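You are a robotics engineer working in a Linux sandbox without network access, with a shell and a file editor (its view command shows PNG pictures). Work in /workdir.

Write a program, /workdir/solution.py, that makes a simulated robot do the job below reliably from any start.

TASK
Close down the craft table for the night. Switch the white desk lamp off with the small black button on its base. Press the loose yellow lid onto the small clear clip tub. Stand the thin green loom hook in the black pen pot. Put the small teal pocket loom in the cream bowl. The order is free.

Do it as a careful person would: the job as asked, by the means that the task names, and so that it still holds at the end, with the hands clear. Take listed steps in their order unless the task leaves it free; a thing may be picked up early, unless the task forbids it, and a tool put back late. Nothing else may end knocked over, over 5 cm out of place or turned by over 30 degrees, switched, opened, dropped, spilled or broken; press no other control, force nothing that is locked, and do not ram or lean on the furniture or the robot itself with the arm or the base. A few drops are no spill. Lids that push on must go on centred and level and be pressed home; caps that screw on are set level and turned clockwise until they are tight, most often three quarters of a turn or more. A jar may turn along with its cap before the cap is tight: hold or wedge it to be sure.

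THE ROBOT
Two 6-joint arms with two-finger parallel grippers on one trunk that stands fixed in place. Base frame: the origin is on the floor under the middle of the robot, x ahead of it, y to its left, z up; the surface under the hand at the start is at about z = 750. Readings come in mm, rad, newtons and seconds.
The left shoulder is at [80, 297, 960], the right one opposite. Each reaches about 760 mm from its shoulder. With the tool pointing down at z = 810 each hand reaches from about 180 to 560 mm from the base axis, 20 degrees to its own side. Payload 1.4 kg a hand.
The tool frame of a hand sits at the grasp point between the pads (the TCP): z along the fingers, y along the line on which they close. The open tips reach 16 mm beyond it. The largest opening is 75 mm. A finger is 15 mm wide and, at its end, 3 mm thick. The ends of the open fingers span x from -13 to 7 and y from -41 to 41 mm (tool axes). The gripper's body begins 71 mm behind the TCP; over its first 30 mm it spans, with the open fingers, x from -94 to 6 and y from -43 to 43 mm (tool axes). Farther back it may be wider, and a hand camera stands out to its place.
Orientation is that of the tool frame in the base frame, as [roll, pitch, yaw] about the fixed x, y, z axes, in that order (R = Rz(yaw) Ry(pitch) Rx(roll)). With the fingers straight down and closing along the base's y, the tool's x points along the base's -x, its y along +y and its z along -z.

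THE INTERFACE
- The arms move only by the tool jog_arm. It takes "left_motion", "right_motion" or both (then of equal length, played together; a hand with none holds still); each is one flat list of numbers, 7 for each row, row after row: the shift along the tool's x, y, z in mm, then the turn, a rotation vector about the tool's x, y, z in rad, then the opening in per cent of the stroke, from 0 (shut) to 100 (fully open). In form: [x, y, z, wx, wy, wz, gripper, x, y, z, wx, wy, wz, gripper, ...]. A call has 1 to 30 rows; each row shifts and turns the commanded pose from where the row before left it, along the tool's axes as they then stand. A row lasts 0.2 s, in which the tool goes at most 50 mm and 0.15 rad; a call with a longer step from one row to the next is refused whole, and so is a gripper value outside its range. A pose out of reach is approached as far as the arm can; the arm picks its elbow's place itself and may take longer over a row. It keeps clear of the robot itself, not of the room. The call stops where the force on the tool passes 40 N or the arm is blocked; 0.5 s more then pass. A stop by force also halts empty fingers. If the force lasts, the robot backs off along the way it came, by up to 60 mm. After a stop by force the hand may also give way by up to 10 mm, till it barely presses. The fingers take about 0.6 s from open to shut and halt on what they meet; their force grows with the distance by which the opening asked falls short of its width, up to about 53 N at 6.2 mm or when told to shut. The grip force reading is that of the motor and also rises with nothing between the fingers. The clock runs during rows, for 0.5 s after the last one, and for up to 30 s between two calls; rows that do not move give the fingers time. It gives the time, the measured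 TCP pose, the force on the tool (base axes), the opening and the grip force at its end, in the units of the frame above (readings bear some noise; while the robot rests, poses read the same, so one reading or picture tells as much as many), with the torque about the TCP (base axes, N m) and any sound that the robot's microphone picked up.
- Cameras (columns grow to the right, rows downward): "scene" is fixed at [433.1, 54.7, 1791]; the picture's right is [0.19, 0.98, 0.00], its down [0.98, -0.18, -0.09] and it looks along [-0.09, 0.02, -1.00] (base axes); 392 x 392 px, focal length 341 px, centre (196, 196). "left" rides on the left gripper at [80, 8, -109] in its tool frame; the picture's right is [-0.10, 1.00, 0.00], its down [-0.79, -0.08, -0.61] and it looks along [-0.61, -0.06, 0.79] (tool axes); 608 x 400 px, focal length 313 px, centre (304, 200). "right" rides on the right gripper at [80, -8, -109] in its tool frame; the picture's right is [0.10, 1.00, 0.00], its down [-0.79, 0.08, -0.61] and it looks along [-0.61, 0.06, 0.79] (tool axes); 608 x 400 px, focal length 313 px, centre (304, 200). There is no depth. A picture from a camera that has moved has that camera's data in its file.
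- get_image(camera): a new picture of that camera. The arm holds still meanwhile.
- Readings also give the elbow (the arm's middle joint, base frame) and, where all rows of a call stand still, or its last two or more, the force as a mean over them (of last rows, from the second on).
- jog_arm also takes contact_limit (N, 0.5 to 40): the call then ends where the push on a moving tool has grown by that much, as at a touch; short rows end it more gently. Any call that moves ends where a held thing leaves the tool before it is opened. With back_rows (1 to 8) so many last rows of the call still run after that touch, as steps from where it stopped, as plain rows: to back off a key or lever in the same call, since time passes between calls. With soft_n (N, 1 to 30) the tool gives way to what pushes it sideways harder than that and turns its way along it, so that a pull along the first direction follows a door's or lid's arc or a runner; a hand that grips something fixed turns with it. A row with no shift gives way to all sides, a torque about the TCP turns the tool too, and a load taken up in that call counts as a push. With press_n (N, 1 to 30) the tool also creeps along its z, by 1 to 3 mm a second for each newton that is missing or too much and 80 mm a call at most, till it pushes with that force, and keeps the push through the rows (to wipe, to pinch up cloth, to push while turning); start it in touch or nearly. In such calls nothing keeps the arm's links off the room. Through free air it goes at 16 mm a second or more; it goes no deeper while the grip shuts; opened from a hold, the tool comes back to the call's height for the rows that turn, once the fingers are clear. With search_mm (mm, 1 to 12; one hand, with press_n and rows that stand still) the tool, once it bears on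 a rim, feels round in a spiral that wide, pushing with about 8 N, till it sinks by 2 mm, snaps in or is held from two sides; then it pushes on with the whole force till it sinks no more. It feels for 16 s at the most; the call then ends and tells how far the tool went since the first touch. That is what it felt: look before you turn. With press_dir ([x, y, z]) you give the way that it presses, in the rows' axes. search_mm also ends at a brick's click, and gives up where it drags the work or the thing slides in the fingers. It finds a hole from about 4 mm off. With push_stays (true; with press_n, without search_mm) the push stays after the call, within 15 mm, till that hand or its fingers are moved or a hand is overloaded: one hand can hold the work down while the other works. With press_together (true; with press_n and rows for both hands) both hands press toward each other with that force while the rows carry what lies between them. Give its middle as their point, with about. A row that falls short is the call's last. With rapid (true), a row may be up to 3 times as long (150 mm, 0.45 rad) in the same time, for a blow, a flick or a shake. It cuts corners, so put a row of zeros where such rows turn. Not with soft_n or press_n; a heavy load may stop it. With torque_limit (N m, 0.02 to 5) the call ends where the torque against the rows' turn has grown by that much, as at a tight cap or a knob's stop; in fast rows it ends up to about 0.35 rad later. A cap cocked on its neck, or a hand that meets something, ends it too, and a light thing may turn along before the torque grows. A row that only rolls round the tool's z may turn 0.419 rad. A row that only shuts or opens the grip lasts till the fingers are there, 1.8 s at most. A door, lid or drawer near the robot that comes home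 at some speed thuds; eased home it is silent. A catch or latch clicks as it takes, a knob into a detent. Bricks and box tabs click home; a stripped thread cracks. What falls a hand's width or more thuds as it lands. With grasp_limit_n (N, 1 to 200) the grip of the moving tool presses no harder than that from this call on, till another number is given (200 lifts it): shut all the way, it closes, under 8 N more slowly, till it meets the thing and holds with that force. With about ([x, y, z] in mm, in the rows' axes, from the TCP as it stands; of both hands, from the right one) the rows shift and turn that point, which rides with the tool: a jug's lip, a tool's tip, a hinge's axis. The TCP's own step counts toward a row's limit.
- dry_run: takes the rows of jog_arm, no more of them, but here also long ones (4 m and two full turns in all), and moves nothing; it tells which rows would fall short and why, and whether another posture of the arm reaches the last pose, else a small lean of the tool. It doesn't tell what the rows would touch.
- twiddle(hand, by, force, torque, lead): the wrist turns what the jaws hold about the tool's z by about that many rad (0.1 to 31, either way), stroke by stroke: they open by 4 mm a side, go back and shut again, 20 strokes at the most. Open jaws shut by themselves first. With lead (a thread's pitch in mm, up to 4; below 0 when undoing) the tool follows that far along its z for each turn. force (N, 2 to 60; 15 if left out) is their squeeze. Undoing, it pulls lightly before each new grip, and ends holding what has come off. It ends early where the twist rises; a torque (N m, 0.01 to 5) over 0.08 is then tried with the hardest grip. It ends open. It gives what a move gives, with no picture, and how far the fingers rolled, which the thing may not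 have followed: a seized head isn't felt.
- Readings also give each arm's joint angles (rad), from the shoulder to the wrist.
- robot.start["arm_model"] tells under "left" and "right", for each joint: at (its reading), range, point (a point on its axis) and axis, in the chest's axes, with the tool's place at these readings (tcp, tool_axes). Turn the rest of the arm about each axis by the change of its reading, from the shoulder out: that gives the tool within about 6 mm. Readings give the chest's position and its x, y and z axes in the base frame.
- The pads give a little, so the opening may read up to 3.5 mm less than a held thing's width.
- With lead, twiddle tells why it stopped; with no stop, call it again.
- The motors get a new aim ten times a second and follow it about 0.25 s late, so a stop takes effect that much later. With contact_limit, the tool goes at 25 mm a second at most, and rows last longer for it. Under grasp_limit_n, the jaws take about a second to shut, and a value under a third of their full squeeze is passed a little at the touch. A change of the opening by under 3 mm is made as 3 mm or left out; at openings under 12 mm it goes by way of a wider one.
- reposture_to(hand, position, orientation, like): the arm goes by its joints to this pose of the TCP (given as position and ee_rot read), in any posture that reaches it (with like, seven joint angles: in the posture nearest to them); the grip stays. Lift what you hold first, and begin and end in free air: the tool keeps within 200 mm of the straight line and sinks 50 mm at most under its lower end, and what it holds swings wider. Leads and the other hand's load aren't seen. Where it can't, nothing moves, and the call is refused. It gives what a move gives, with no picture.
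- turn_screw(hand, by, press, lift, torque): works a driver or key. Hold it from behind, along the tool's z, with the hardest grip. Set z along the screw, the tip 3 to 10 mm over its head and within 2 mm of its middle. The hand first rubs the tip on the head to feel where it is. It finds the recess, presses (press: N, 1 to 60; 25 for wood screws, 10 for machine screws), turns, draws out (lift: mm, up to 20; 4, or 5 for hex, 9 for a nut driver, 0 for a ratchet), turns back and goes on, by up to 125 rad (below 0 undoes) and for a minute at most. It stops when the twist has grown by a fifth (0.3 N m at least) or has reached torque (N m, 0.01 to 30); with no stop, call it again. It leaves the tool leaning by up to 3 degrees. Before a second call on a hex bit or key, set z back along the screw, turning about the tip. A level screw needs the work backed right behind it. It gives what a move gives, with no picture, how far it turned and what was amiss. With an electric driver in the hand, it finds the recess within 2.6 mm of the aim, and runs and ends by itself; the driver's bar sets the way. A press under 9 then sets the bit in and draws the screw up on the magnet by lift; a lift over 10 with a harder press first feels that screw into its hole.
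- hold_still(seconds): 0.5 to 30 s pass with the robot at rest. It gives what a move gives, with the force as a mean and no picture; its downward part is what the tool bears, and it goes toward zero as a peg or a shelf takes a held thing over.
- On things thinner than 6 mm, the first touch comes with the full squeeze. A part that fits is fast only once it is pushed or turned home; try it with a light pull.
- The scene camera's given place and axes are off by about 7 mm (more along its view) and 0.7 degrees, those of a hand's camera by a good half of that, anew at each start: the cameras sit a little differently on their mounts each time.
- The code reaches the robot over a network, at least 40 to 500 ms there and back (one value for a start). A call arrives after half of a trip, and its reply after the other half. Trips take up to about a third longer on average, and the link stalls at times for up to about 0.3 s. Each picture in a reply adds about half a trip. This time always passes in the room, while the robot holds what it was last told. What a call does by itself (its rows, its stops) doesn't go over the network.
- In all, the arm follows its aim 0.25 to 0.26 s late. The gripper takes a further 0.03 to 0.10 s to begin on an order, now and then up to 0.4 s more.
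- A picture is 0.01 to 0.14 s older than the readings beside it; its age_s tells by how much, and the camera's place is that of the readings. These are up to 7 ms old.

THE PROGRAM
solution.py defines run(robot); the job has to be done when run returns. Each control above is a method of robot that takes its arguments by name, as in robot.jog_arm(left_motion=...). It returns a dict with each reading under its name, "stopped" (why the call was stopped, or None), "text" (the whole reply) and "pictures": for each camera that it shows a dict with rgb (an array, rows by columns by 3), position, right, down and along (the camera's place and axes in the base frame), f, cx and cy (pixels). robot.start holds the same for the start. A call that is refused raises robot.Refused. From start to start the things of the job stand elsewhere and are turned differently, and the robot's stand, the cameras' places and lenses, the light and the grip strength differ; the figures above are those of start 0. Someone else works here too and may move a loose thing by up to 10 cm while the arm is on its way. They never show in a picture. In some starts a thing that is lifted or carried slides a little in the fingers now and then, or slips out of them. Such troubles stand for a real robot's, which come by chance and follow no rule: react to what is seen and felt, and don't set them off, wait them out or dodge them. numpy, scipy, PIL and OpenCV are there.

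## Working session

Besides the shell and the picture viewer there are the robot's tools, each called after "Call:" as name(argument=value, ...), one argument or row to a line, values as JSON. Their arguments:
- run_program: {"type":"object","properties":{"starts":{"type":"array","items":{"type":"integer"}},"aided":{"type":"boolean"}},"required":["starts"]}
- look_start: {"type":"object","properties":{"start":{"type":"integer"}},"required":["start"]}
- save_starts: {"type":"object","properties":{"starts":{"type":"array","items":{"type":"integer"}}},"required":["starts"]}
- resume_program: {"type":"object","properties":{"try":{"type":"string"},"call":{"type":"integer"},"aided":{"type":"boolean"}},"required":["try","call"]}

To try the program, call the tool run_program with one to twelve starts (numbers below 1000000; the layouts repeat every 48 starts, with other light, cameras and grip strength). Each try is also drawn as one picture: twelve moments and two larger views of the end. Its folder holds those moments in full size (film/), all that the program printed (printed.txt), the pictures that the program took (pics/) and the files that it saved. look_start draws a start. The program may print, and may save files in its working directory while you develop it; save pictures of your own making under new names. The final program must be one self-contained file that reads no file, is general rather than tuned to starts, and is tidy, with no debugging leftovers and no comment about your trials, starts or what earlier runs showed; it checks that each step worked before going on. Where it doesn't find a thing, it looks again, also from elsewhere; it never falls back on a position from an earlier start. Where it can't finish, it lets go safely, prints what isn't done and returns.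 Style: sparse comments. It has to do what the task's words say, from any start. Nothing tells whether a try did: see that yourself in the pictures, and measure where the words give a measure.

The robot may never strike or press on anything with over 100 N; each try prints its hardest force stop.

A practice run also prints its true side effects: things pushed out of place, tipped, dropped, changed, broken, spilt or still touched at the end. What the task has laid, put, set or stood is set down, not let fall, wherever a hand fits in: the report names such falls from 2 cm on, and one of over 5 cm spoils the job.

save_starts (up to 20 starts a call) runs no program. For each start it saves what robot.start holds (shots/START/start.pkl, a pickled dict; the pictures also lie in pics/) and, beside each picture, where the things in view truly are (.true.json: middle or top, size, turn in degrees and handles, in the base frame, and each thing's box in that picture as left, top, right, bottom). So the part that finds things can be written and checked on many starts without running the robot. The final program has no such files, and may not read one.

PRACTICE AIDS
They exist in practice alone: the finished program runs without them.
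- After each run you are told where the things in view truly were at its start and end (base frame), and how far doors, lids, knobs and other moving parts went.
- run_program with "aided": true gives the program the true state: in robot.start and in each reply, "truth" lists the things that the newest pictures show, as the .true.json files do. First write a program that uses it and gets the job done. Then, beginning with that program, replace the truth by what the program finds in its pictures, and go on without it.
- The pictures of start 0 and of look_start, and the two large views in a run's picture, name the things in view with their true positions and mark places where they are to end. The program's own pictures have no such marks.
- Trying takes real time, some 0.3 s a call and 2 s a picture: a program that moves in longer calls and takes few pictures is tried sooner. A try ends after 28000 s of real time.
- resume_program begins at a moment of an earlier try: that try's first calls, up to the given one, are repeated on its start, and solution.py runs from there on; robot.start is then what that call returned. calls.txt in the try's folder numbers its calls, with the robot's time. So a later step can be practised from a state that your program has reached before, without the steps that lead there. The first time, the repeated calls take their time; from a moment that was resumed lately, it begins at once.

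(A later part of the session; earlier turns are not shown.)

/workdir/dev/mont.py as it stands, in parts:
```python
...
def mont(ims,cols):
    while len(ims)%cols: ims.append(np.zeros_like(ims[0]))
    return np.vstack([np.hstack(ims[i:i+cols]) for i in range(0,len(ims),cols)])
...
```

Call:
run_program(
  starts=[36,37,38,39,40,41,42,43,44,45,46,47],
)

```text
start 36: the program ran to its end; ended at 446 s after 221 calls; force stops 0; side effects: none; picture: runs/060_start36/film.png
truly, at the start (base frame, mm): desk lamp switch middle [720.0, 183.0, 772.0], slid to -0.0 (shut 0.0, open 2.0); clip tub middle [423.0, 235.0, 765.0], turned 55.0 degrees; spare loom hook middle [355.0, 117.0, 753.0], turned 76.0 degrees; pen pot top [227.0, 7.0, 754.0], turned 157.0 degrees; pocket loom middle [439.0, 139.0, 761.0], turned 4.0 degrees; sorting bowl top [398.0, -16.0, 757.0], turned 7.0 degrees; pencil middle [201.0, -12.0, 839.0], turned 38.0 degrees; pen middle [229.0, -21.0, 825.0], turned 93.0 degrees; pencil middle [252.0, 26.0, 839.0], turned -141.0 degrees; marker pen middle [241.0, -2.0, 821.0], turned -97.0 degrees; pen middle [202.0, 19.0, 825.0], turned -21.0 degrees; pen middle [223.0, 35.0, 825.0], turned -83.0 degrees; pen pot middle [227.0, 7.0, 799.0], turned 157.0 degrees; sorting bowl middle [398.0, -16.0, 769.0], turned 7.0 degrees; lid middle [540.0, 250.0, 755.0], turned -90.0 degrees
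truly, at the end (base frame, mm): spare loom hook middle [239.0, 11.0, 810.0], turned 178.0 degrees; pen pot top [227.0, 7.0, 754.0], turned 157.0 degrees; pocket loom middle [398.0, -16.0, 776.0], turned 45.0 degrees; sorting bowl top [398.0, -16.0, 757.0], turned 7.0 degrees; lid middle [426.0, 235.0, 778.0], turned -114.0 degrees; kitchen scale middle [300.0, -550.0, 759.0], turned -90.0 degrees; kitchen scale tare button middle [214.0, -605.0, 769.0], slid to -0.0 (shut 0.0, open 2.0); loom hook middle [538.0, -342.0, 753.0], turned 48.0 degrees; pen middle [223.0, 35.0, 825.0], turned -83.0 degrees; pencil middle [252.0, 26.0, 839.0], turned -141.0 degrees; pen middle [229.0, -21.0, 825.0], turned 93.0 degrees; pencil middle [201.0, -12.0, 839.0], turned 38.0 degrees; pen middle [202.0, 19.0, 825.0], turned -21.0 degrees; marker pen middle [241.0, -2.0, 821.0], turned -97.0 degrees; pen pot middle [227.0, 7.0, 799.0], turned 157.0 degrees; sorting bowl middle [398.0, -16.0, 769.0], turned 7.0 degrees
truly, parts that move: desk lamp switch slides from 0 (shut) to 2 (open) mm: -0 at the start, -0 to 0.9 on the way, -0 at the end; kitchen scale tare button slides from 0 (shut) to 2 (open) mm: -0 at the start, -0 to -0 on the way, -0 at the end
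Setback: the loom is not in the fingers as it should be.
All done.

start 37: the program ran to its end; ended at 384 s after 188 calls; force stops 0; side effects: none; picture: runs/060_start37/film.png
truly, at the start (base frame, mm): desk lamp switch middle [720.0, 133.0, 772.0], slid to -0.0 (shut 0.0, open 2.0); clip tub middle [308.0, 202.0, 765.0], turned -102.0 degrees; spare loom hook middle [378.0, 133.0, 753.0], turned 171.0 degrees; pocket loom middle [366.0, 33.0, 761.0], turned 158.0 degrees; sorting bowl top [411.0, -133.0, 757.0], turned -43.0 degrees; pen middle [245.0, -57.0, 825.0], turned 100.0 degrees; pencil middle [262.0, -7.0, 839.0], turned -134.0 degrees; pencil middle [216.0, -51.0, 839.0], turned 45.0 degrees; marker pen middle [254.0, -36.0, 821.0], turned -90.0 degrees; pen middle [231.0, -1.0, 825.0], turned -76.0 degrees; pen middle [212.0, -20.0, 825.0], turned -14.0 degrees; pen pot middle [239.0, -29.0, 799.0], turned 164.0 degrees; C-clip middle [311.0, 215.0, 755.0], turned 139.0 degrees; C-clip middle [298.0, 211.0, 755.0], turned -6.0 degrees; C-clip middle [321.0, 206.0, 755.0], turned -36.0 degrees; C-clip middle [295.0, 198.0, 755.0], turned 88.0 degrees
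truly, at the end (base frame, mm): desk lamp switch middle [720.0, 133.0, 772.0], slid to -0.0 (shut 0.0, open 2.0); spare loom hook middle [239.0, -41.0, 813.0], turned 140.0 degrees; pen pot top [239.0, -29.0, 754.0], turned 164.0 degrees; pocket loom middle [412.0, -133.0, 776.0], turned -165.0 degrees; sorting bowl top [411.0, -133.0, 757.0], turned -43.0 degrees; lid middle [310.0, 201.0, 778.0], turned -117.0 degrees; kitchen scale middle [300.0, -600.0, 759.0], turned -90.0 degrees; pencil middle [216.0, -51.0, 839.0], turned 45.0 degrees; pen middle [245.0, -57.0, 825.0], turned 100.0 degrees; sorting bowl middle [411.0, -133.0, 769.0], turned -43.0 degrees; marker pen middle [254.0, -36.0, 821.0], turned -94.0 degrees; kitchen scale tare button middle [214.0, -655.0, 769.0], slid to -0.0 (shut 0.0, open 2.0); loom hook middle [538.0, -392.0, 753.0], turned 48.0 degrees; pen middle [212.0, -20.0, 825.0], turned -14.0 degrees; pencil middle [262.0, -7.0, 839.0], turned -134.0 degrees; pen pot middle [239.0, -29.0, 799.0], turned 164.0 degrees
truly, parts that move: desk lamp switch slides from 0 (shut) to 2 (open) mm: -0 at the start, -0 to 0.5 on the way, -0 at the end; kitchen scale tare button slides from 0 (shut) to 2 (open) mm: -0 at the start, -0 to -0 on the way, -0 at the end
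All done.

start 38: the program ran to its end; ended at 371 s after 203 calls; force stops 0; side effects: none; picture: runs/060_start38/film.png
truly, at the start (base frame, mm): desk lamp switch middle [770.0, 133.0, 772.0], slid to -0.0 (shut 0.0, open 2.0); clip tub middle [397.0, 326.0, 765.0], turned -131.0 degrees; spare loom hook middle [386.0, 163.0, 753.0], turned -97.0 degrees; pen pot top [300.0, 124.0, 754.0], turned -71.0 degrees; pocket loom middle [528.0, 121.0, 761.0], turned 160.0 degrees; sorting bowl top [365.0, -95.0, 757.0], turned 49.0 degrees; pen middle [319.0, 145.0, 825.0], turned -135.0 degrees; pencil middle [269.0, 130.0, 839.0], turned -9.0 degrees; pencil middle [331.0, 118.0, 839.0], turned 170.0 degrees; marker pen middle [297.0, 140.0, 821.0], turned 36.0 degrees; pen middle [308.0, 97.0, 825.0], turned 111.0 degrees; pen middle [282.0, 102.0, 825.0], turned 49.0 degrees; pen pot middle [300.0, 124.0, 799.0], turned -71.0 degrees; sorting bowl middle [365.0, -95.0, 769.0], turned 49.0 degrees; C-clip middle [393.0, 339.0, 755.0], turned -36.0 degrees; lid middle [590.0, 200.0, 755.0], turned -90.0 degrees
truly, at the end (base frame, mm): clip tub middle [394.0, 325.0, 765.0], turned -131.0 degrees; spare loom hook middle [297.0, 103.0, 814.0], turned 74.0 degrees; pen pot top [300.0, 124.0, 754.0], turned -71.0 degrees; pocket loom middle [364.0, -95.0, 776.0], turned 119.0 degrees; sorting bowl top [364.0, -95.0, 757.0], turned 48.0 degrees; lid middle [394.0, 325.0, 778.0], turned -103.0 degrees; pencil middle [269.0, 130.0, 839.0], turned -9.0 degrees; pen middle [319.0, 145.0, 825.0], turned -135.0 degrees; marker pen middle [297.0, 140.0, 821.0], turned 36.0 degrees; pencil middle [331.0, 118.0, 839.0], turned 170.0 degrees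; pen middle [282.0, 102.0, 825.0], turned 49.0 degrees; pen pot middle [300.0, 124.0, 799.0], turned -71.0 degrees; pen middle [309.0, 97.0, 825.0], turned 113.0 degrees; kitchen scale middle [350.0, -600.0, 759.0], turned -90.0 degrees; kitchen scale tare button middle [264.0, -655.0, 769.0], slid to -0.0 (shut 0.0, open 2.0); sorting bowl middle [364.0, -95.0, 769.0], turned 48.0 degrees
truly, parts that move: desk lamp switch slides from 0 (shut) to 2 (open) mm: -0 at the start, -0 to 1.1 on the way, -0 at the end; band drawer slides from 0 (shut) to 280 (open) mm: 0 at the start, 0 to 0 on the way, 0 at the end; kitchen scale tare button slides from 0 (shut) to 2 (open) mm: -0 at the start, -0 to -0 on the way, -0 at the end
All done.

start 39: the program ran to its end; ended at 309 s after 159 calls; force stops 0; side effects: none; picture: runs/060_start39/film.png
truly, at the start (base frame, mm): desk lamp switch middle [720.0, 84.0, 772.0], slid to -0.0 (shut 0.0, open 2.0); clip tub middle [399.0, 288.0, 765.0], turned -19.0 degrees; spare loom hook middle [257.0, 119.0, 753.0], turned -143.0 degrees; pen pot top [234.0, -78.0, 754.0], turned -47.0 degrees; pocket loom middle [353.0, -1.0, 761.0], turned 68.0 degrees; sorting bowl top [407.0, -219.0, 757.0], turned -104.0 degrees; pencil middle [265.0, -71.0, 839.0], turned -166.0 degrees; pen middle [243.0, -51.0, 825.0], turned -111.0 degrees; pen middle [252.0, -99.0, 825.0], turned 135.0 degrees; pen middle [227.0, -106.0, 825.0], turned 73.0 degrees; marker pen middle [224.0, -64.0, 821.0], turned 59.0 degrees; pen pot middle [234.0, -78.0, 799.0], turned -47.0 degrees; sorting bowl middle [407.0, -219.0, 769.0], turned -104.0 degrees; lid middle [540.0, 150.0, 755.0], turned -90.0 degrees
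truly, at the end (base frame, mm): desk lamp switch middle [720.0, 84.0, 772.0], slid to -0.0 (shut 0.0, open 2.0); spare loom hook middle [240.0, -95.0, 813.0], turned 112.0 degrees; pen pot top [234.0, -78.0, 754.0], turned -47.0 degrees; pocket loom middle [408.0, -218.0, 776.0], turned 15.0 degrees; sorting bowl top [407.0, -219.0, 757.0], turned -104.0 degrees; lid middle [400.0, 287.0, 778.0], turned -100.0 degrees; pen middle [227.0, -106.0, 825.0], turned 73.0 degrees; sorting bowl middle [407.0, -219.0, 769.0], turned -104.0 degrees; pen middle [252.0, -99.0, 825.0], turned 135.0 degrees; pencil middle [203.0, -85.0, 839.0], turned 15.0 degrees; pencil middle [265.0, -71.0, 839.0], turned -166.0 degrees; marker pen middle [224.0, -64.0, 821.0], turned 59.0 degrees; pen pot middle [234.0, -78.0, 799.0], turned -47.0 degrees; pen middle [243.0, -51.0, 825.0], turned -111.0 degrees; kitchen scale middle [300.0, -650.0, 759.0], turned -90.0 degrees; loom hook middle [538.0, -442.0, 753.0], turned 48.0 degrees
truly, parts that move: desk lamp switch slides from 0 (shut) to 2 (open) mm: -0 at the start, -0 to 0.1 on the way, -0 at the end
All done.

start 40: the program ran to its end; ended at 418 s after 233 calls; force stops 0; side effects: none; picture: runs/060_start40/film.png
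truly, at the start (base frame, mm): desk lamp switch middle [670.0, 83.0, 772.0], slid to -0.0 (shut 0.0, open 2.0); clip tub middle [390.0, 186.0, 765.0], turned 128.0 degrees; spare loom hook middle [218.0, 255.0, 753.0], turned 143.0 degrees; pocket loom middle [414.0, -41.0, 761.0], turned -179.0 degrees; sorting bowl top [302.0, -225.0, 757.0], turned 37.0 degrees; pencil middle [297.0, -3.0, 839.0], turned 93.0 degrees; pen middle [271.0, 15.0, 825.0], turned 34.0 degrees; pen middle [320.0, 15.0, 825.0], turned 148.0 degrees; pen middle [269.0, 41.0, 825.0], turned -28.0 degrees; pencil middle [293.0, 61.0, 839.0], turned -85.0 degrees; marker pen middle [310.0, 36.0, 821.0], turned -41.0 degrees; pen pot middle [295.0, 29.0, 799.0], turned -148.0 degrees; sorting bowl middle [302.0, -225.0, 769.0], turned 37.0 degrees; lid middle [490.0, 150.0, 755.0], turned -90.0 degrees; desk lamp middle [664.0, 169.0, 978.0], turned -143.0 degrees
truly, at the end (base frame, mm): desk lamp switch middle [670.0, 83.0, 772.0], slid to -0.0 (shut 0.0, open 2.0); spare loom hook middle [304.0, 21.0, 813.0], turned -176.0 degrees; pen pot top [295.0, 29.0, 754.0], turned -148.0 degrees; pocket loom middle [302.0, -225.0, 776.0], turned -179.0 degrees; sorting bowl top [302.0, -225.0, 757.0], turned 37.0 degrees; sorting bowl middle [302.0, -225.0, 769.0], turned 37.0 degrees; lid middle [392.0, 185.0, 778.0], turned -109.0 degrees; loom hook middle [488.0, -442.0, 753.0], turned 48.0 degrees; pencil middle [293.0, 61.0, 839.0], turned -85.0 degrees; pen middle [269.0, 41.0, 825.0], turned -28.0 degrees; kitchen scale middle [250.0, -650.0, 759.0], turned -90.0 degrees; loose blue loom band middle [415.0, -600.0, 751.0]; marker pen middle [310.0, 36.0, 822.0], turned -50.0 degrees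; pencil middle [297.0, -3.0, 839.0], turned 93.0 degrees; loose blue loom band middle [394.0, -621.0, 751.0]; pen middle [271.0, 15.0, 825.0], turned 35.0 degrees
truly, parts that move: desk lamp switch slides from 0 (shut) to 2 (open) mm: -0 at the start, -0 to 1.5 on the way, -0 at the end
All done.

start 41: the program ran to its end; ended at 453 s after 219 calls; force stops 0; side effects: none; picture: runs/060_start41/film.png
truly, at the start (base frame, mm): desk lamp switch middle [745.0, -344.0, 772.0], slid to -0.0 (shut 0.0, open 2.0); clip tub middle [678.0, -73.0, 765.0], turned 52.0 degrees; spare loom hook middle [623.0, 11.0, 753.0], turned 51.0 degrees; pen pot top [329.0, -28.0, 754.0], turned -51.0 degrees; pocket loom middle [450.0, -102.0, 761.0], turned 25.0 degrees; sorting bowl top [235.0, -162.0, 757.0], turned 170.0 degrees; pencil middle [297.0, -33.0, 839.0], turned 12.0 degrees; pen middle [339.0, -1.0, 825.0], turned -115.0 degrees; pencil middle [360.0, -22.0, 839.0], turned -170.0 degrees; marker pen middle [320.0, -13.0, 821.0], turned 56.0 degrees; pen middle [320.0, -55.0, 825.0], turned 69.0 degrees; pen middle [346.0, -50.0, 825.0], turned 131.0 degrees; pen pot middle [329.0, -28.0, 799.0], turned -51.0 degrees; sorting bowl middle [235.0, -162.0, 769.0], turned 170.0 degrees; band drawer middle [404.0, -150.0, 651.0], slid to 0.0 (shut 0.0, open 280.0); lid middle [665.0, -170.0, 755.0], turned -135.0 degrees
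truly, at the end (base frame, mm): desk lamp switch middle [745.0, -344.0, 772.0], slid to -0.0 (shut 0.0, open 2.0); clip tub middle [679.0, -72.0, 765.0], turned 52.0 degrees; spare loom hook middle [334.0, -19.0, 816.0], turned -96.0 degrees; pen pot top [329.0, -28.0, 754.0], turned -51.0 degrees; pocket loom middle [236.0, -161.0, 776.0], turned 31.0 degrees; sorting bowl top [235.0, -162.0, 757.0], turned 170.0 degrees; sorting bowl middle [235.0, -162.0, 769.0], turned 170.0 degrees; loom hook middle [245.0, -587.0, 753.0], turned 3.0 degrees; pen middle [320.0, -55.0, 825.0], turned 69.0 degrees; pencil middle [297.0, -33.0, 839.0], turned 12.0 degrees; pen middle [346.0, -50.0, 825.0], turned 131.0 degrees; peg loom middle [444.0, -561.0, 761.0], turned 36.0 degrees; blue band on the pegs middle [357.0, -627.0, 767.0]; pink band woven into the fishtail middle [356.0, -627.0, 761.0]; unfinished fishtail bracelet middle [327.0, -640.0, 754.0]; pencil middle [360.0, -22.0, 839.0], turned -170.0 degrees
truly, parts that move: desk lamp switch slides from 0 (shut) to 2 (open) mm: -0 at the start, -0 to 0.9 on the way, -0 at the end; band drawer slides from 0 (shut) to 280 (open) mm: 0 at the start, 0 to 0 on the way, 0 at the end
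All done.

start 42: the program ran to its end; ended at 438 s after 198 calls; force stops 0; side effects: none; picture: runs/060_start42/film.png
truly, at the start (base frame, mm): desk lamp switch middle [770.0, 83.0, 772.0], slid to -0.0 (shut 0.0, open 2.0); clip tub middle [357.0, 224.0, 765.0], turned 165.0 degrees; spare loom hook middle [256.0, 79.0, 753.0], turned -7.0 degrees; pen pot top [382.0, 22.0, 754.0], turned 98.0 degrees; pocket loom middle [503.0, -54.0, 761.0], turned -72.0 degrees; sorting bowl top [284.0, -120.0, 757.0], turned -47.0 degrees; pen middle [359.0, 5.0, 825.0], turned 34.0 degrees; sorting bowl middle [284.0, -120.0, 769.0], turned -47.0 degrees; pencil middle [352.0, 34.0, 839.0], turned -21.0 degrees; pencil middle [412.0, 10.0, 839.0], turned 160.0 degrees; marker pen middle [382.0, 5.0, 821.0], turned -156.0 degrees; pen middle [379.0, 50.0, 825.0], turned -80.0 degrees; pen middle [404.0, 40.0, 825.0], turned -142.0 degrees; pen pot middle [382.0, 22.0, 799.0], turned 98.0 degrees; C-clip middle [344.0, 227.0, 755.0], turned 114.0 degrees; lid middle [590.0, 150.0, 755.0], turned -90.0 degrees
truly, at the end (base frame, mm): desk lamp switch middle [770.0, 83.0, 772.0], slid to -0.0 (shut 0.0, open 2.0); spare loom hook middle [386.0, 42.0, 814.0], turned -98.0 degrees; pen pot top [382.0, 22.0, 754.0], turned 98.0 degrees; pocket loom middle [283.0, -120.0, 776.0], turned -119.0 degrees; sorting bowl top [284.0, -120.0, 757.0], turned -47.0 degrees; lid middle [358.0, 223.0, 778.0], turned -96.0 degrees; sorting bowl middle [284.0, -120.0, 769.0], turned -47.0 degrees; pen middle [379.0, 50.0, 825.0], turned -80.0 degrees; pencil middle [352.0, 34.0, 839.0], turned -21.0 degrees; kitchen scale middle [350.0, -650.0, 759.0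], turned -90.0 degrees; pen middle [404.0, 40.0, 825.0], turned -142.0 degrees; loom hook middle [588.0, -442.0, 753.0], turned 48.0 degrees; pen middle [359.0, 5.0, 825.0], turned 34.0 degrees; kitchen scale tare button middle [264.0, -705.0, 769.0], slid to -0.0 (shut 0.0, open 2.0); pencil middle [412.0, 10.0, 839.0], turned 160.0 degrees; pen pot middle [382.0, 22.0, 799.0], turned 98.0 degrees
truly, parts that move: desk lamp switch slides from 0 (shut) to 2 (open) mm: -0 at the start, -0 to 1.4 on the way, -0 at the end; band drawer slides from 0 (shut) to 280 (open) mm: 0 at the start, 0 to 0 on the way, 0 at the end; kitchen scale tare button slides from 0 (shut) to 2 (open) mm: -0 at the start, -0 to -0 on the way, -0 at the end
All done.

start 43: the program ran to its end; ended at 448 s after 210 calls; force stops 0; side effects: none; picture: runs/060_start43/film.png
truly, at the start (base frame, mm): desk lamp switch middle [770.0, 184.0, 772.0], slid to -0.0 (shut 0.0, open 2.0); clip tub middle [488.0, 292.0, 765.0], turned 107.0 degrees; spare loom hook middle [267.0, 182.0, 753.0], turned 34.0 degrees; pen pot top [263.0, 13.0, 754.0], turned 37.0 degrees; pocket loom middle [493.0, 185.0, 761.0], turned -76.0 degrees; sorting bowl top [437.0, 68.0, 757.0], turned 97.0 degrees; pencil middle [267.0, -19.0, 839.0], turned 99.0 degrees; pen middle [290.0, 3.0, 825.0], turned 157.0 degrees; pencil middle [259.0, 45.0, 839.0], turned -82.0 degrees; pen middle [286.0, 29.0, 825.0], turned -141.0 degrees; marker pen middle [248.0, 5.0, 821.0], turned 143.0 degrees; pen middle [237.0, 25.0, 825.0], turned -27.0 degrees; pen pot middle [263.0, 13.0, 799.0], turned 37.0 degrees; sorting bowl middle [437.0, 68.0, 769.0], turned 97.0 degrees; band drawer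 middle [392.0, 80.0, 651.0], slid to 0.0 (shut 0.0, open 280.0); lid middle [590.0, 250.0, 755.0], turned -90.0 degrees
truly, at the end (base frame, mm): clip tub middle [487.0, 294.0, 765.0], turned 107.0 degrees; spare loom hook middle [284.0, 17.0, 814.0], turned -179.0 degrees; pen pot top [263.0, 13.0, 754.0], turned 37.0 degrees; pocket loom middle [437.0, 67.0, 776.0], turned -44.0 degrees; sorting bowl top [437.0, 68.0, 757.0], turned 97.0 degrees; kitchen scale middle [350.0, -550.0, 759.0], turned -90.0 degrees; lid middle [487.0, 294.0, 778.0], turned -109.0 degrees; kitchen scale tare button middle [264.0, -605.0, 769.0], slid to -0.0 (shut 0.0, open 2.0); pencil middle [259.0, 45.0, 839.0], turned -82.0 degrees; pencil middle [267.0, -19.0, 839.0], turned 99.0 degrees; pen middle [286.0, 29.0, 825.0], turned -141.0 degrees; pen middle [237.0, 25.0, 825.0], turned -27.0 degrees; pen middle [290.0, 3.0, 825.0], turned 157.0 degrees; marker pen middle [248.0, 5.0, 821.0], turned 143.0 degrees; loom hook middle [588.0, -342.0, 753.0], turned 48.0 degrees; pen pot middle [263.0, 13.0, 799.0], turned 37.0 degrees
truly, parts that move: desk lamp switch slides from 0 (shut) to 2 (open) mm: -0 at the start, -0 to 1 on the way, -0 at the end; band drawer slides from 0 (shut) to 280 (open) mm: 0 at the start, 0 to 0 on the way, 0 at the end; kitchen scale tare button slides from 0 (shut) to 2 (open) mm: -0 at the start, -0 to -0 on the way, -0 at the end
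All done.

start 44: the program ran to its end; ended at 508 s after 230 calls; force stops 0; side effects: none; picture: runs/060_start44/film.png
truly, at the start (base frame, mm): desk lamp switch middle [720.0, 133.0, 772.0], slid to -0.0 (shut 0.0, open 2.0); clip tub middle [447.0, 315.0, 765.0], turned 176.0 degrees; spare loom hook middle [336.0, 254.0, 753.0], turned 167.0 degrees; pen pot top [366.0, 115.0, 754.0], turned 106.0 degrees; pocket loom middle [485.0, 129.0, 761.0], turned 172.0 degrees; sorting bowl top [246.0, -119.0, 757.0], turned 132.0 degrees; pen middle [346.0, 95.0, 825.0], turned 42.0 degrees; pencil middle [335.0, 122.0, 839.0], turned -13.0 degrees; marker pen middle [369.0, 98.0, 821.0], turned -147.0 degrees; pencil middle [397.0, 108.0, 839.0], turned 169.0 degrees; pen middle [359.0, 142.0, 825.0], turned -72.0 degrees; pen middle [385.0, 137.0, 825.0], turned -134.0 degrees; sorting bowl middle [246.0, -119.0, 769.0], turned 132.0 degrees; pen pot middle [366.0, 115.0, 799.0], turned 106.0 degrees; lid middle [540.0, 200.0, 755.0], turned -90.0 degrees
truly, at the end (base frame, mm): desk lamp switch middle [720.0, 133.0, 772.0], slid to -0.0 (shut 0.0, open 2.0); clip tub middle [446.0, 315.0, 765.0], turned 176.0 degrees; spare loom hook middle [367.0, 137.0, 815.0], turned -89.0 degrees; pen pot top [366.0, 115.0, 754.0], turned 106.0 degrees; pocket loom middle [245.0, -118.0, 776.0], turned 165.0 degrees; sorting bowl top [246.0, -119.0, 757.0], turned 132.0 degrees; lid middle [446.0, 315.0, 778.0], turned -81.0 degrees; pen middle [358.0, 142.0, 825.0], turned -63.0 degrees; pencil middle [335.0, 122.0, 839.0], turned -13.0 degrees; pen middle [385.0, 137.0, 825.0], turned -134.0 degrees; sorting bowl middle [246.0,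 -119.0, 769.0], turned 132.0 degrees; pen middle [346.0, 95.0, 825.0], turned 42.0 degrees; kitchen scale middle [300.0, -600.0, 759.0], turned -90.0 degrees; pencil middle [397.0, 108.0, 839.0], turned 169.0 degrees; marker pen middle [369.0, 98.0, 821.0], turned -147.0 degrees; pen pot middle [366.0, 115.0, 799.0], turned 106.0 degrees
truly, parts that move: desk lamp switch slides from 0 (shut) to 2 (open) mm: -0 at the start, -0 to 0.2 on the way, -0 at the end
All done.

start 45: the program ran to its end; ended at 425 s after 221 calls; force stops 0; side effects: none; picture: runs/060_start45/film.png
truly, at the start (base frame, mm): desk lamp switch middle [720.0, 84.0, 772.0], slid to -0.0 (shut 0.0, open 2.0); clip tub middle [384.0, 288.0, 765.0], turned -112.0 degrees; spare loom hook middle [247.0, 169.0, 753.0], turned -144.0 degrees; pen pot top [224.0, -1.0, 754.0], turned 168.0 degrees; pocket loom middle [413.0, 31.0, 761.0], turned -18.0 degrees; sorting bowl top [409.0, -155.0, 757.0], turned -54.0 degrees; pencil middle [203.0, -25.0, 839.0], turned 49.0 degrees; pen middle [232.0, -28.0, 825.0], turned 104.0 degrees; pencil middle [245.0, 23.0, 839.0], turned -129.0 degrees; marker pen middle [240.0, -6.0, 821.0], turned -85.0 degrees; pen middle [197.0, 6.0, 825.0], turned -10.0 degrees; pen middle [214.0, 26.0, 825.0], turned -72.0 degrees; pen pot middle [224.0, -1.0, 799.0], turned 168.0 degrees; sorting bowl middle [409.0, -155.0, 769.0], turned -54.0 degrees; lid middle [540.0, 150.0, 755.0], turned -90.0 degrees
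truly, at the end (base frame, mm): desk lamp switch middle [720.0, 84.0, 772.0], slid to -0.0 (shut 0.0, open 2.0); spare loom hook middle [209.0, 15.0, 815.0], turned -58.0 degrees; pen pot top [224.0, -1.0, 754.0], turned 168.0 degrees; pocket loom middle [406.0, -154.0, 776.0], turned -63.0 degrees; sorting bowl top [405.0, -153.0, 757.0], turned -58.0 degrees; lid middle [384.0, 287.0, 778.0], turned -97.0 degrees; sorting bowl middle [405.0, -153.0, 769.0], turned -58.0 degrees; pencil middle [203.0, -25.0, 839.0], turned 49.0 degrees; pen middle [232.0, -28.0, 825.0], turned 104.0 degrees; pencil middle [245.0, 23.0, 839.0], turned -129.0 degrees; kitchen scale middle [300.0, -650.0, 759.0], turned -90.0 degrees; loom hook middle [538.0, -442.0, 753.0], turned 48.0 degrees; pen middle [214.0, 26.0, 825.0], turned -72.0 degrees; marker pen middle [240.0, -6.0, 821.0], turned -85.0 degrees; pen middle [197.0, 6.0, 825.0], turned -10.0 degrees; pen pot middle [224.0, -1.0, 799.0], turned 168.0 degrees
truly, parts that move: desk lamp switch slides from 0 (shut) to 2 (open) mm: -0 at the start, -0 to 1.2 on the way, -0 at the end
Setback: the loom has been moved.
All done.

start 46: the program ran to its end; ended at 416 s after 182 calls; force stops 0; side effects: none; picture: runs/060_start46/film.png
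truly, at the start (base frame, mm): desk lamp switch middle [770.0, 183.0, 772.0], slid to -0.0 (shut 0.0, open 2.0); clip tub middle [493.0, 350.0, 765.0], turned 13.0 degrees; spare loom hook middle [428.0, 309.0, 753.0], turned -86.0 degrees; pen pot top [248.0, 57.0, 754.0], turned 29.0 degrees; pocket loom middle [489.0, 209.0, 761.0], turned 167.0 degrees; sorting bowl top [358.0, -147.0, 757.0], turned 77.0 degrees; pencil middle [248.0, 25.0, 839.0], turned 91.0 degrees; pen middle [273.0, 43.0, 825.0], turned 149.0 degrees; pencil middle [248.0, 89.0, 839.0], turned -90.0 degrees; pen middle [273.0, 70.0, 825.0], turned -149.0 degrees; pen middle [224.0, 72.0, 825.0], turned -35.0 degrees; marker pen middle [232.0, 51.0, 821.0], turned 136.0 degrees; pen pot middle [248.0, 57.0, 799.0], turned 29.0 degrees; sorting bowl middle [358.0, -147.0, 769.0], turned 77.0 degrees; lid middle [590.0, 250.0, 755.0], turned -90.0 degrees
truly, at the end (base frame, mm): desk lamp switch middle [770.0, 183.0, 772.0], slid to -0.0 (shut 0.0, open 2.0); spare loom hook middle [270.0, 58.0, 814.0], turned 174.0 degrees; pen pot top [248.0, 57.0, 754.0], turned 29.0 degrees; pocket loom middle [358.0, -148.0, 776.0], turned 120.0 degrees; sorting bowl top [358.0, -148.0, 757.0], turned 78.0 degrees; pencil middle [248.0, 89.0, 839.0], turned -90.0 degrees; kitchen scale middle [350.0, -550.0, 759.0], turned -90.0 degrees; lid middle [493.0, 349.0, 778.0], turned -101.0 degrees; kitchen scale tare button middle [264.0, -605.0, 769.0], slid to -0.0 (shut 0.0, open 2.0); sorting bowl middle [358.0, -148.0, 769.0], turned 78.0 degrees; pen middle [273.0, 70.0, 825.0], turned -147.0 degrees; pen middle [224.0, 72.0, 825.0], turned -35.0 degrees; marker pen middle [232.0, 51.0, 821.0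], turned 136.0 degrees; pen middle [273.0, 43.0, 825.0], turned 149.0 degrees; pen pot middle [248.0, 57.0, 799.0], turned 29.0 degrees; pencil middle [248.0, 25.0, 839.0], turned 92.0 degrees
truly, parts that move: desk lamp switch slides from 0 (shut) to 2 (open) mm: -0 at the start, -0 to 1.1 on the way, -0 at the end; band drawer slides from 0 (shut) to 280 (open) mm: 0 at the start, 0 to 0 on the way, 0 at the end; kitchen scale tare button slides from 0 (shut) to 2 (open) mm: -0 at the start, -0 to -0 on the way, -0 at the end
All done.

start 47: the program ran to its end; ended at 698 s after 416 calls; force stops 0; side effects: none; picture: runs/060_start47/film.png
truly, at the start (base frame, mm): clip tub middle [663.0, 188.0, 765.0], turned -132.0 degrees; spare loom hook middle [566.0, 195.0, 753.0], turned 67.0 degrees; pen pot top [442.0, 28.0, 754.0], turned 61.0 degrees; pocket loom middle [500.0, -104.0, 761.0], turned 12.0 degrees; sorting bowl top [262.0, -168.0, 757.0], turned -29.0 degrees; pencil middle [425.0, 55.0, 839.0], turned -58.0 degrees; pen middle [414.0, 28.0, 825.0], turned -3.0 degrees; pen middle [456.0, 52.0, 825.0], turned -117.0 degrees; marker pen middle [432.0, 14.0, 821.0], turned 168.0 degrees; pencil middle [459.0, 1.0, 839.0], turned 123.0 degrees; pen middle [471.0, 29.0, 825.0], turned -179.0 degrees; loom hook middle [245.0, -445.0, 753.0], turned 3.0 degrees; blue band on the pegs middle [357.0, -485.0, 767.0]; unfinished fishtail bracelet middle [328.0, -498.0, 754.0]; pen pot middle [442.0, 28.0, 799.0], turned 61.0 degrees; pink band woven into the fishtail middle [357.0, -486.0, 761.0]
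truly, at the end (base frame, mm): spare loom hook middle [461.0, 40.0, 815.0], turned -153.0 degrees; pen pot top [442.0, 28.0, 754.0], turned 61.0 degrees; pocket loom middle [263.0, -167.0, 776.0], turned 46.0 degrees; sorting bowl top [262.0, -168.0, 757.0], turned -29.0 degrees; loom hook middle [245.0, -445.0, 753.0], turned 3.0 degrees; blue band on the pegs middle [357.0, -485.0, 767.0]; pink band woven into the fishtail middle [357.0, -486.0, 761.0]; unfinished fishtail bracelet middle [328.0, -498.0, 754.0]; sorting bowl middle [262.0, -168.0, 769.0], turned -29.0 degrees; peg loom middle [444.0, -419.0, 761.0], turned 36.0 degrees; loose pink loom band middle [163.0, -554.0, 751.0]; loose pink loom band middle [149.0, -554.0, 752.0]; loose pink loom band middle [151.0, -570.0, 751.0]; blue and white loom bracelet middle [454.0, -527.0, 757.0]; flame loom bracelet middle [491.0, -468.0, 756.0]; pastel loom bracelet middle [432.0, -573.0, 760.0]
truly, parts that move: desk lamp switch slides from 0 (shut) to 2 (open) mm: -0 at the start, -0 to 0.9 on the way, -0 at the end; band drawer slides from 0 (shut) to 280 (open) mm: 0 at the start, 0 to 0 on the way, 0 at the end
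Setback: the lid did not snap on.
Setback: the lid sits badly in the fingers.
All done.
```

```bash
cd /workdir; cat dev/ends.py; python dev/ends.py 060; ls runs/060_start47 runs/060_start47/film; cat runs/060_start47/printed.txt; ls runs/060_start47/pics | wc -l
```

```text
import sys,glob,cv2,numpy as np
sys.path.insert(0,'/workdir/dev');from mont import mont
ims=[]
for pre in sys.argv[1:]:
    for d in sorted(glob.glob('/workdir/runs/'+pre+'*')):
        f=sorted(glob.glob(d+'/film/*.png')); a,b=[cv2.resize(cv2.imread(x),(230,230),interpolation=cv2.INTER_AREA) for x in (f[0],f[11])]
        im=np.hstack([a,b]); cv2.putText(im,d.split('start')[1],(3,16),0,.6,(0,0,255),2); ims.append(im)
cv2.imwrite('/workdir/dev/m.png',mont(ims,4))
runs/060_start47:
calls.txt
film
film.png
pics
printed.txt
solution.py

runs/060_start47/film:
00_0s.png
01_27s.png
02_67s.png
03_107s.png
04_140s.png
05_177s.png
06_224s.png
07_280s.png
08_350s.png
09_466s.png
10_579s.png
11_698s.png
Setback: the lid did not snap on.
Setback: the lid sits badly in the fingers.
All done.
118
```

View /workdir/dev/m.png

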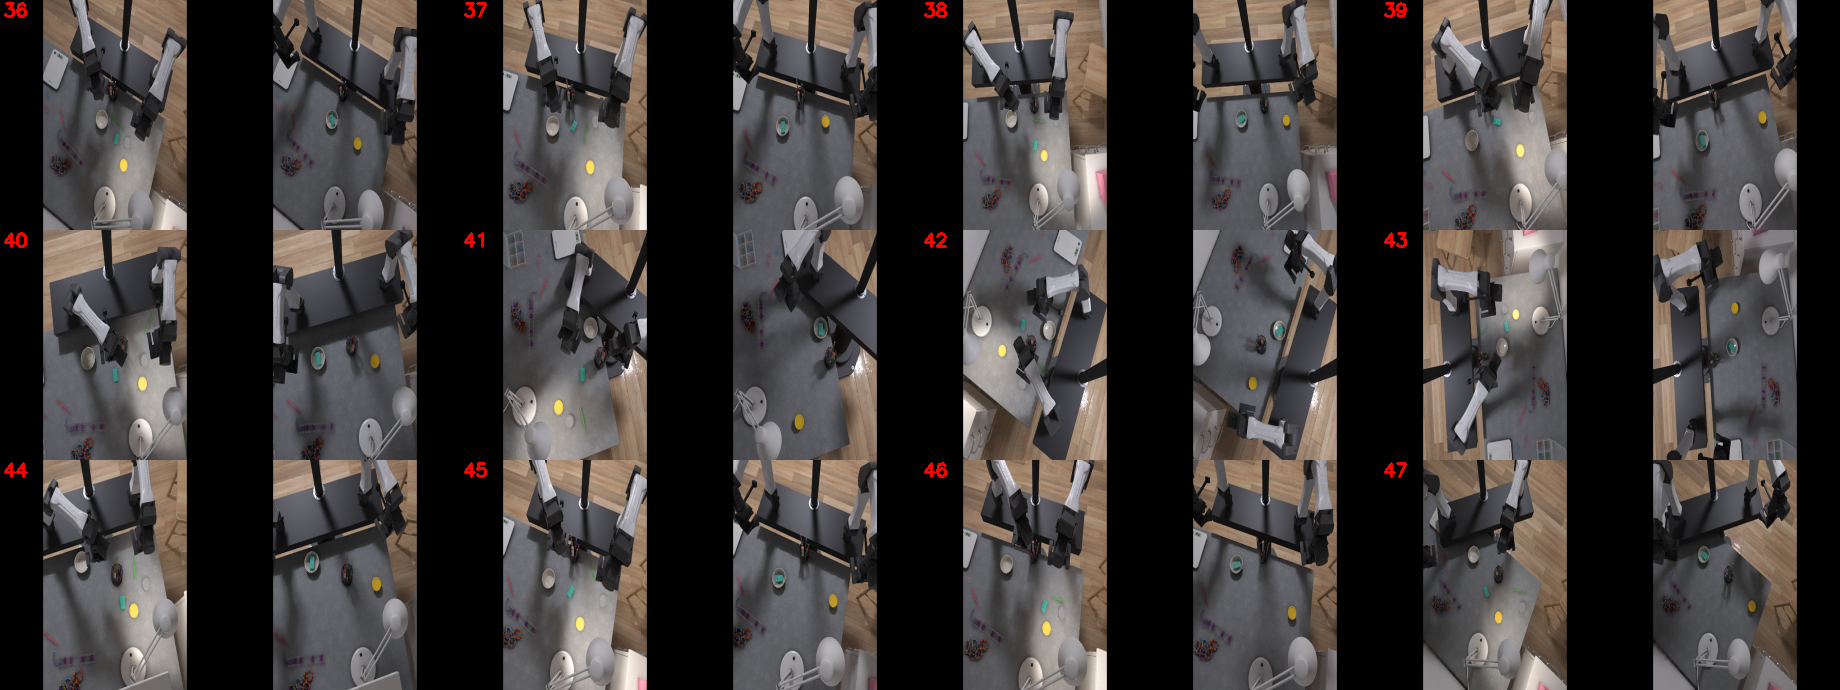

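View /workdir/runs/060_start47/film.png

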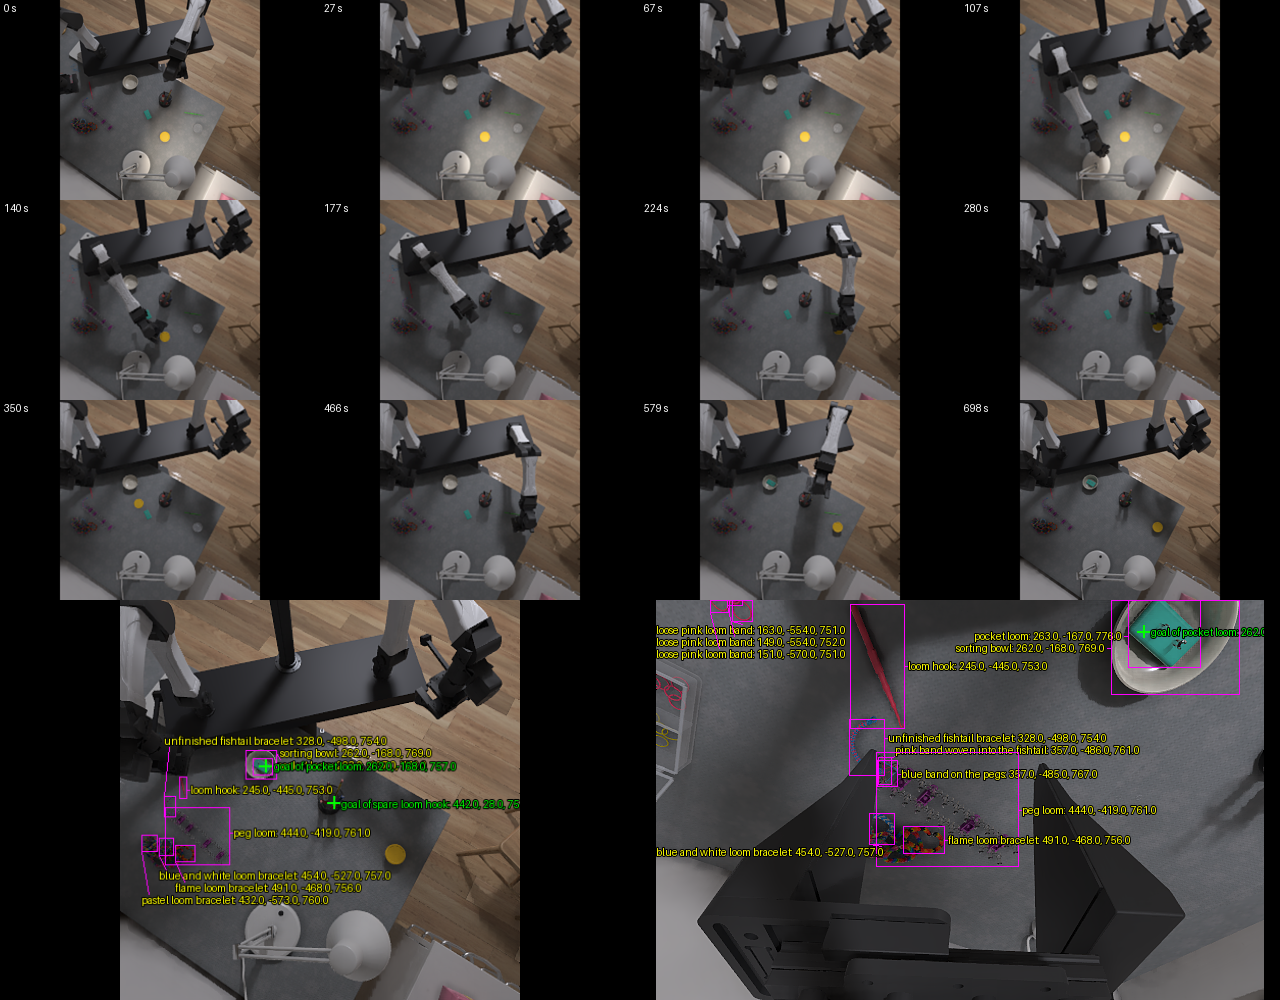

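```bash
cd /workdir; for s in 47 41 36; do echo == $s; grep -v jog_arm runs/060_start$s/calls.txt | tr '\n' ';' | sed 's/ s get_image//g' | cut -c1-900; echo; ls runs/060_start$s/pics | grep png | tr '\n' ' '; echo; done; cat dev/mont.py
```

```text
== 47
3 4.0;5 6.7;7 10.0;9 12.9;11 16.2;13 20.6;15 23.0;18 28.9;20 32.0;22 35.6;24 38.9;26 42.4;28 47.0;30 49.6;32 67.1;34 89.5;37 96.0;54 117.8;56 122.5;60 134.5;62 140.2;89 177.1;93 191.0;104 209.7;106 212.3;133 239.9;135 244.0;152 262.1;154 265.1;177 289.4;179 292.3;218 344.2;221 352.9;225 367.5;235 385.0;262 425.0;265 434.8;269 447.2;278 462.9;280 466.5;309 499.5;312 509.1;314 512.7;317 521.5;328 537.9;330 542.4;332 546.2;347 563.6;350 570.9;352 576.2;355 581.1;358 594.0;382 629.8;386 644.1;399 667.6;415 690.6;

000_left.png 000_right.png 000_scene.png 003_left.png 006_left.png 008_left.png 011_left.png 013_left.png 016_left.png 018_left.png 022_right.png 024_right.png 027_right.png 029_right.png 032_right.png 034_right.png 037_right.png 040_scene.png 043_right.png 047_right.png 067_scene.png 069_left.png 074_right.png 077_right.png 108_right.png 113_left.png 125_left.png 128_left.png 157_left.png 159_left.png 177_left.png 180_left.png 204_left.png 206_left.png 248_left.png 252_right.png 256_left.png 267_left.png 296_left.png 299_right.png 304_left.png 313_left.png 316_left.png 346_left.png 349_right.png 351_right.png 355_right.png 366_right.png 368_right.png 370_right.png 386_right.png 389_left.png 391_left.png 395_left.png 398_left.png 423_left.png 428_right.png 441_left.png 458_right.png 
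== 41
3 5.3;5 8.9;7 13.1;9 17.0;11 21.1;13 26.1;15 29.5;18 36.5;20 40.6;22 45.2;24 49.6;26 53.9;28 59.1;30 62.6;32 79.9;34 103.1;37 109.2;69 158.7;72 166.3;74 169.8;76 176.2;85 190.8;87 194.2;118 239.6;121 246.7;124 252.9;127 262.4;137 280.6;153 305.1;155 309.7;157 315.9;160 322.3;164 337.4;189 380.6;193 397.4;203 419.6;218 446.9;

000_left.png 000_right.png 000_scene.png 003_left.png 006_left.png 009_left.png 011_left.png 014_left.png 016_left.png 019_left.png 023_right.png 026_right.png 028_right.png 031_right.png 034_right.png 037_right.png 039_right.png 042_scene.png 045_right.png 049_right.png 087_scene.png 090_right.png 093_right.png 095_right.png 106_right.png 108_right.png 143_right.png 146_right.png 150_right.png 153_right.png 164_right.png 182_right.png 184_right.png 186_right.png 190_right.png 195_right.png 222_right.png 227_right.png 238_left.png 254_right.png 
== 36
3 4.9;5 8.1;7 11.9;9 15.4;11 19.2;13 23.9;15 26.7;18 33.1;20 36.4;22 40.7;24 44.4;26 48.4;28 53.4;30 56.6;32 74.0;35 97.3;38 102.3;57 128.5;62 136.5;64 141.0;67 149.0;74 160.2;76 163.8;99 191.7;103 201.3;107 210.8;110 220.2;121 240.2;123 243.9;128 254.6;134 272.4;143 287.0;156 306.1;159 311.1;161 316.9;164 324.7;167 337.6;189 376.1;192 388.4;205 415.3;220 441.2;

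000_left.png 000_right.png 000_scene.png 003_left.png 006_left.png 008_left.png 011_left.png 013_left.png 016_left.png 018_left.png 022_right.png 025_right.png 027_right.png 030_right.png 032_right.png 035_right.png 037_right.png 040_scene.png 044_left.png 048_left.png 071_scene.png 077_left.png 079_left.png 083_left.png 091_left.png 093_left.png 119_left.png 124_right.png 129_left.png 133_left.png 145_right.png 148_right.png 153_left.png 160_right.png 170_right.png 184_right.png 188_right.png 190_right.png 193_left.png 197_left.png 221_left.png 224_left.png 238_right.png 254_left.png 
import pickle,sys,numpy as np,cv2
def mont(ims,cols):
    while len(ims)%cols: ims.append(np.zeros_like(ims[0]))
    return np.vstack([np.hstack(ims[i:i+cols]) for i in range(0,len(ims),cols)])
if __name__=='__main__':
    cam=sys.argv[1]; a,b=int(sys.argv[2]),int(sys.argv[3]); sc=float(sys.argv[4]); cols=int(sys.argv[5])
    ims=[]
    for s in range(a,b):
        d=pickle.load(open(f'shots/{s}/start.pkl','rb'))
        im=cv2.resize(d['pictures'][cam]['rgb'][:,:,::-1].copy(),None,fx=sc,fy=sc,interpolation=cv2.INTER_CUBIC)
        cv2.putText(im,str(s),(5,20),0,0.7,(0,0,255),2)
        ims.append(im)
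    cv2.imwrite('dev/m.png',mont(ims,cols))
```

```bash
cd /workdir; cat > dev/pk.py <<'EOF'
import sys,cv2,glob
sys.path.insert(0,'/workdir/dev');from mont import mont
ims=[]
for spec in sys.argv[1:]:
    run,ns=spec.split(':')
    for n in ns.split(','):
        f=glob.glob('/workdir/runs/%s/pics/%03d_*.png'%(run,int(n)))[0]; im=cv2.resize(cv2.imread(f),(456,300),interpolation=cv2.INTER_AREA)
        cv2.putText(im,run[-2:]+':'+n,(3,16),0,.6,(0,0,255),2); ims.append(im)
cv2.imwrite('/workdir/dev/m.png',mont(ims,4))
EOF
python dev/pk.py 060_start47:125,128,157,159,177,180,204,206,252,267,313,316,346 060_start41:106,108,143
```

```text
(no output)
```

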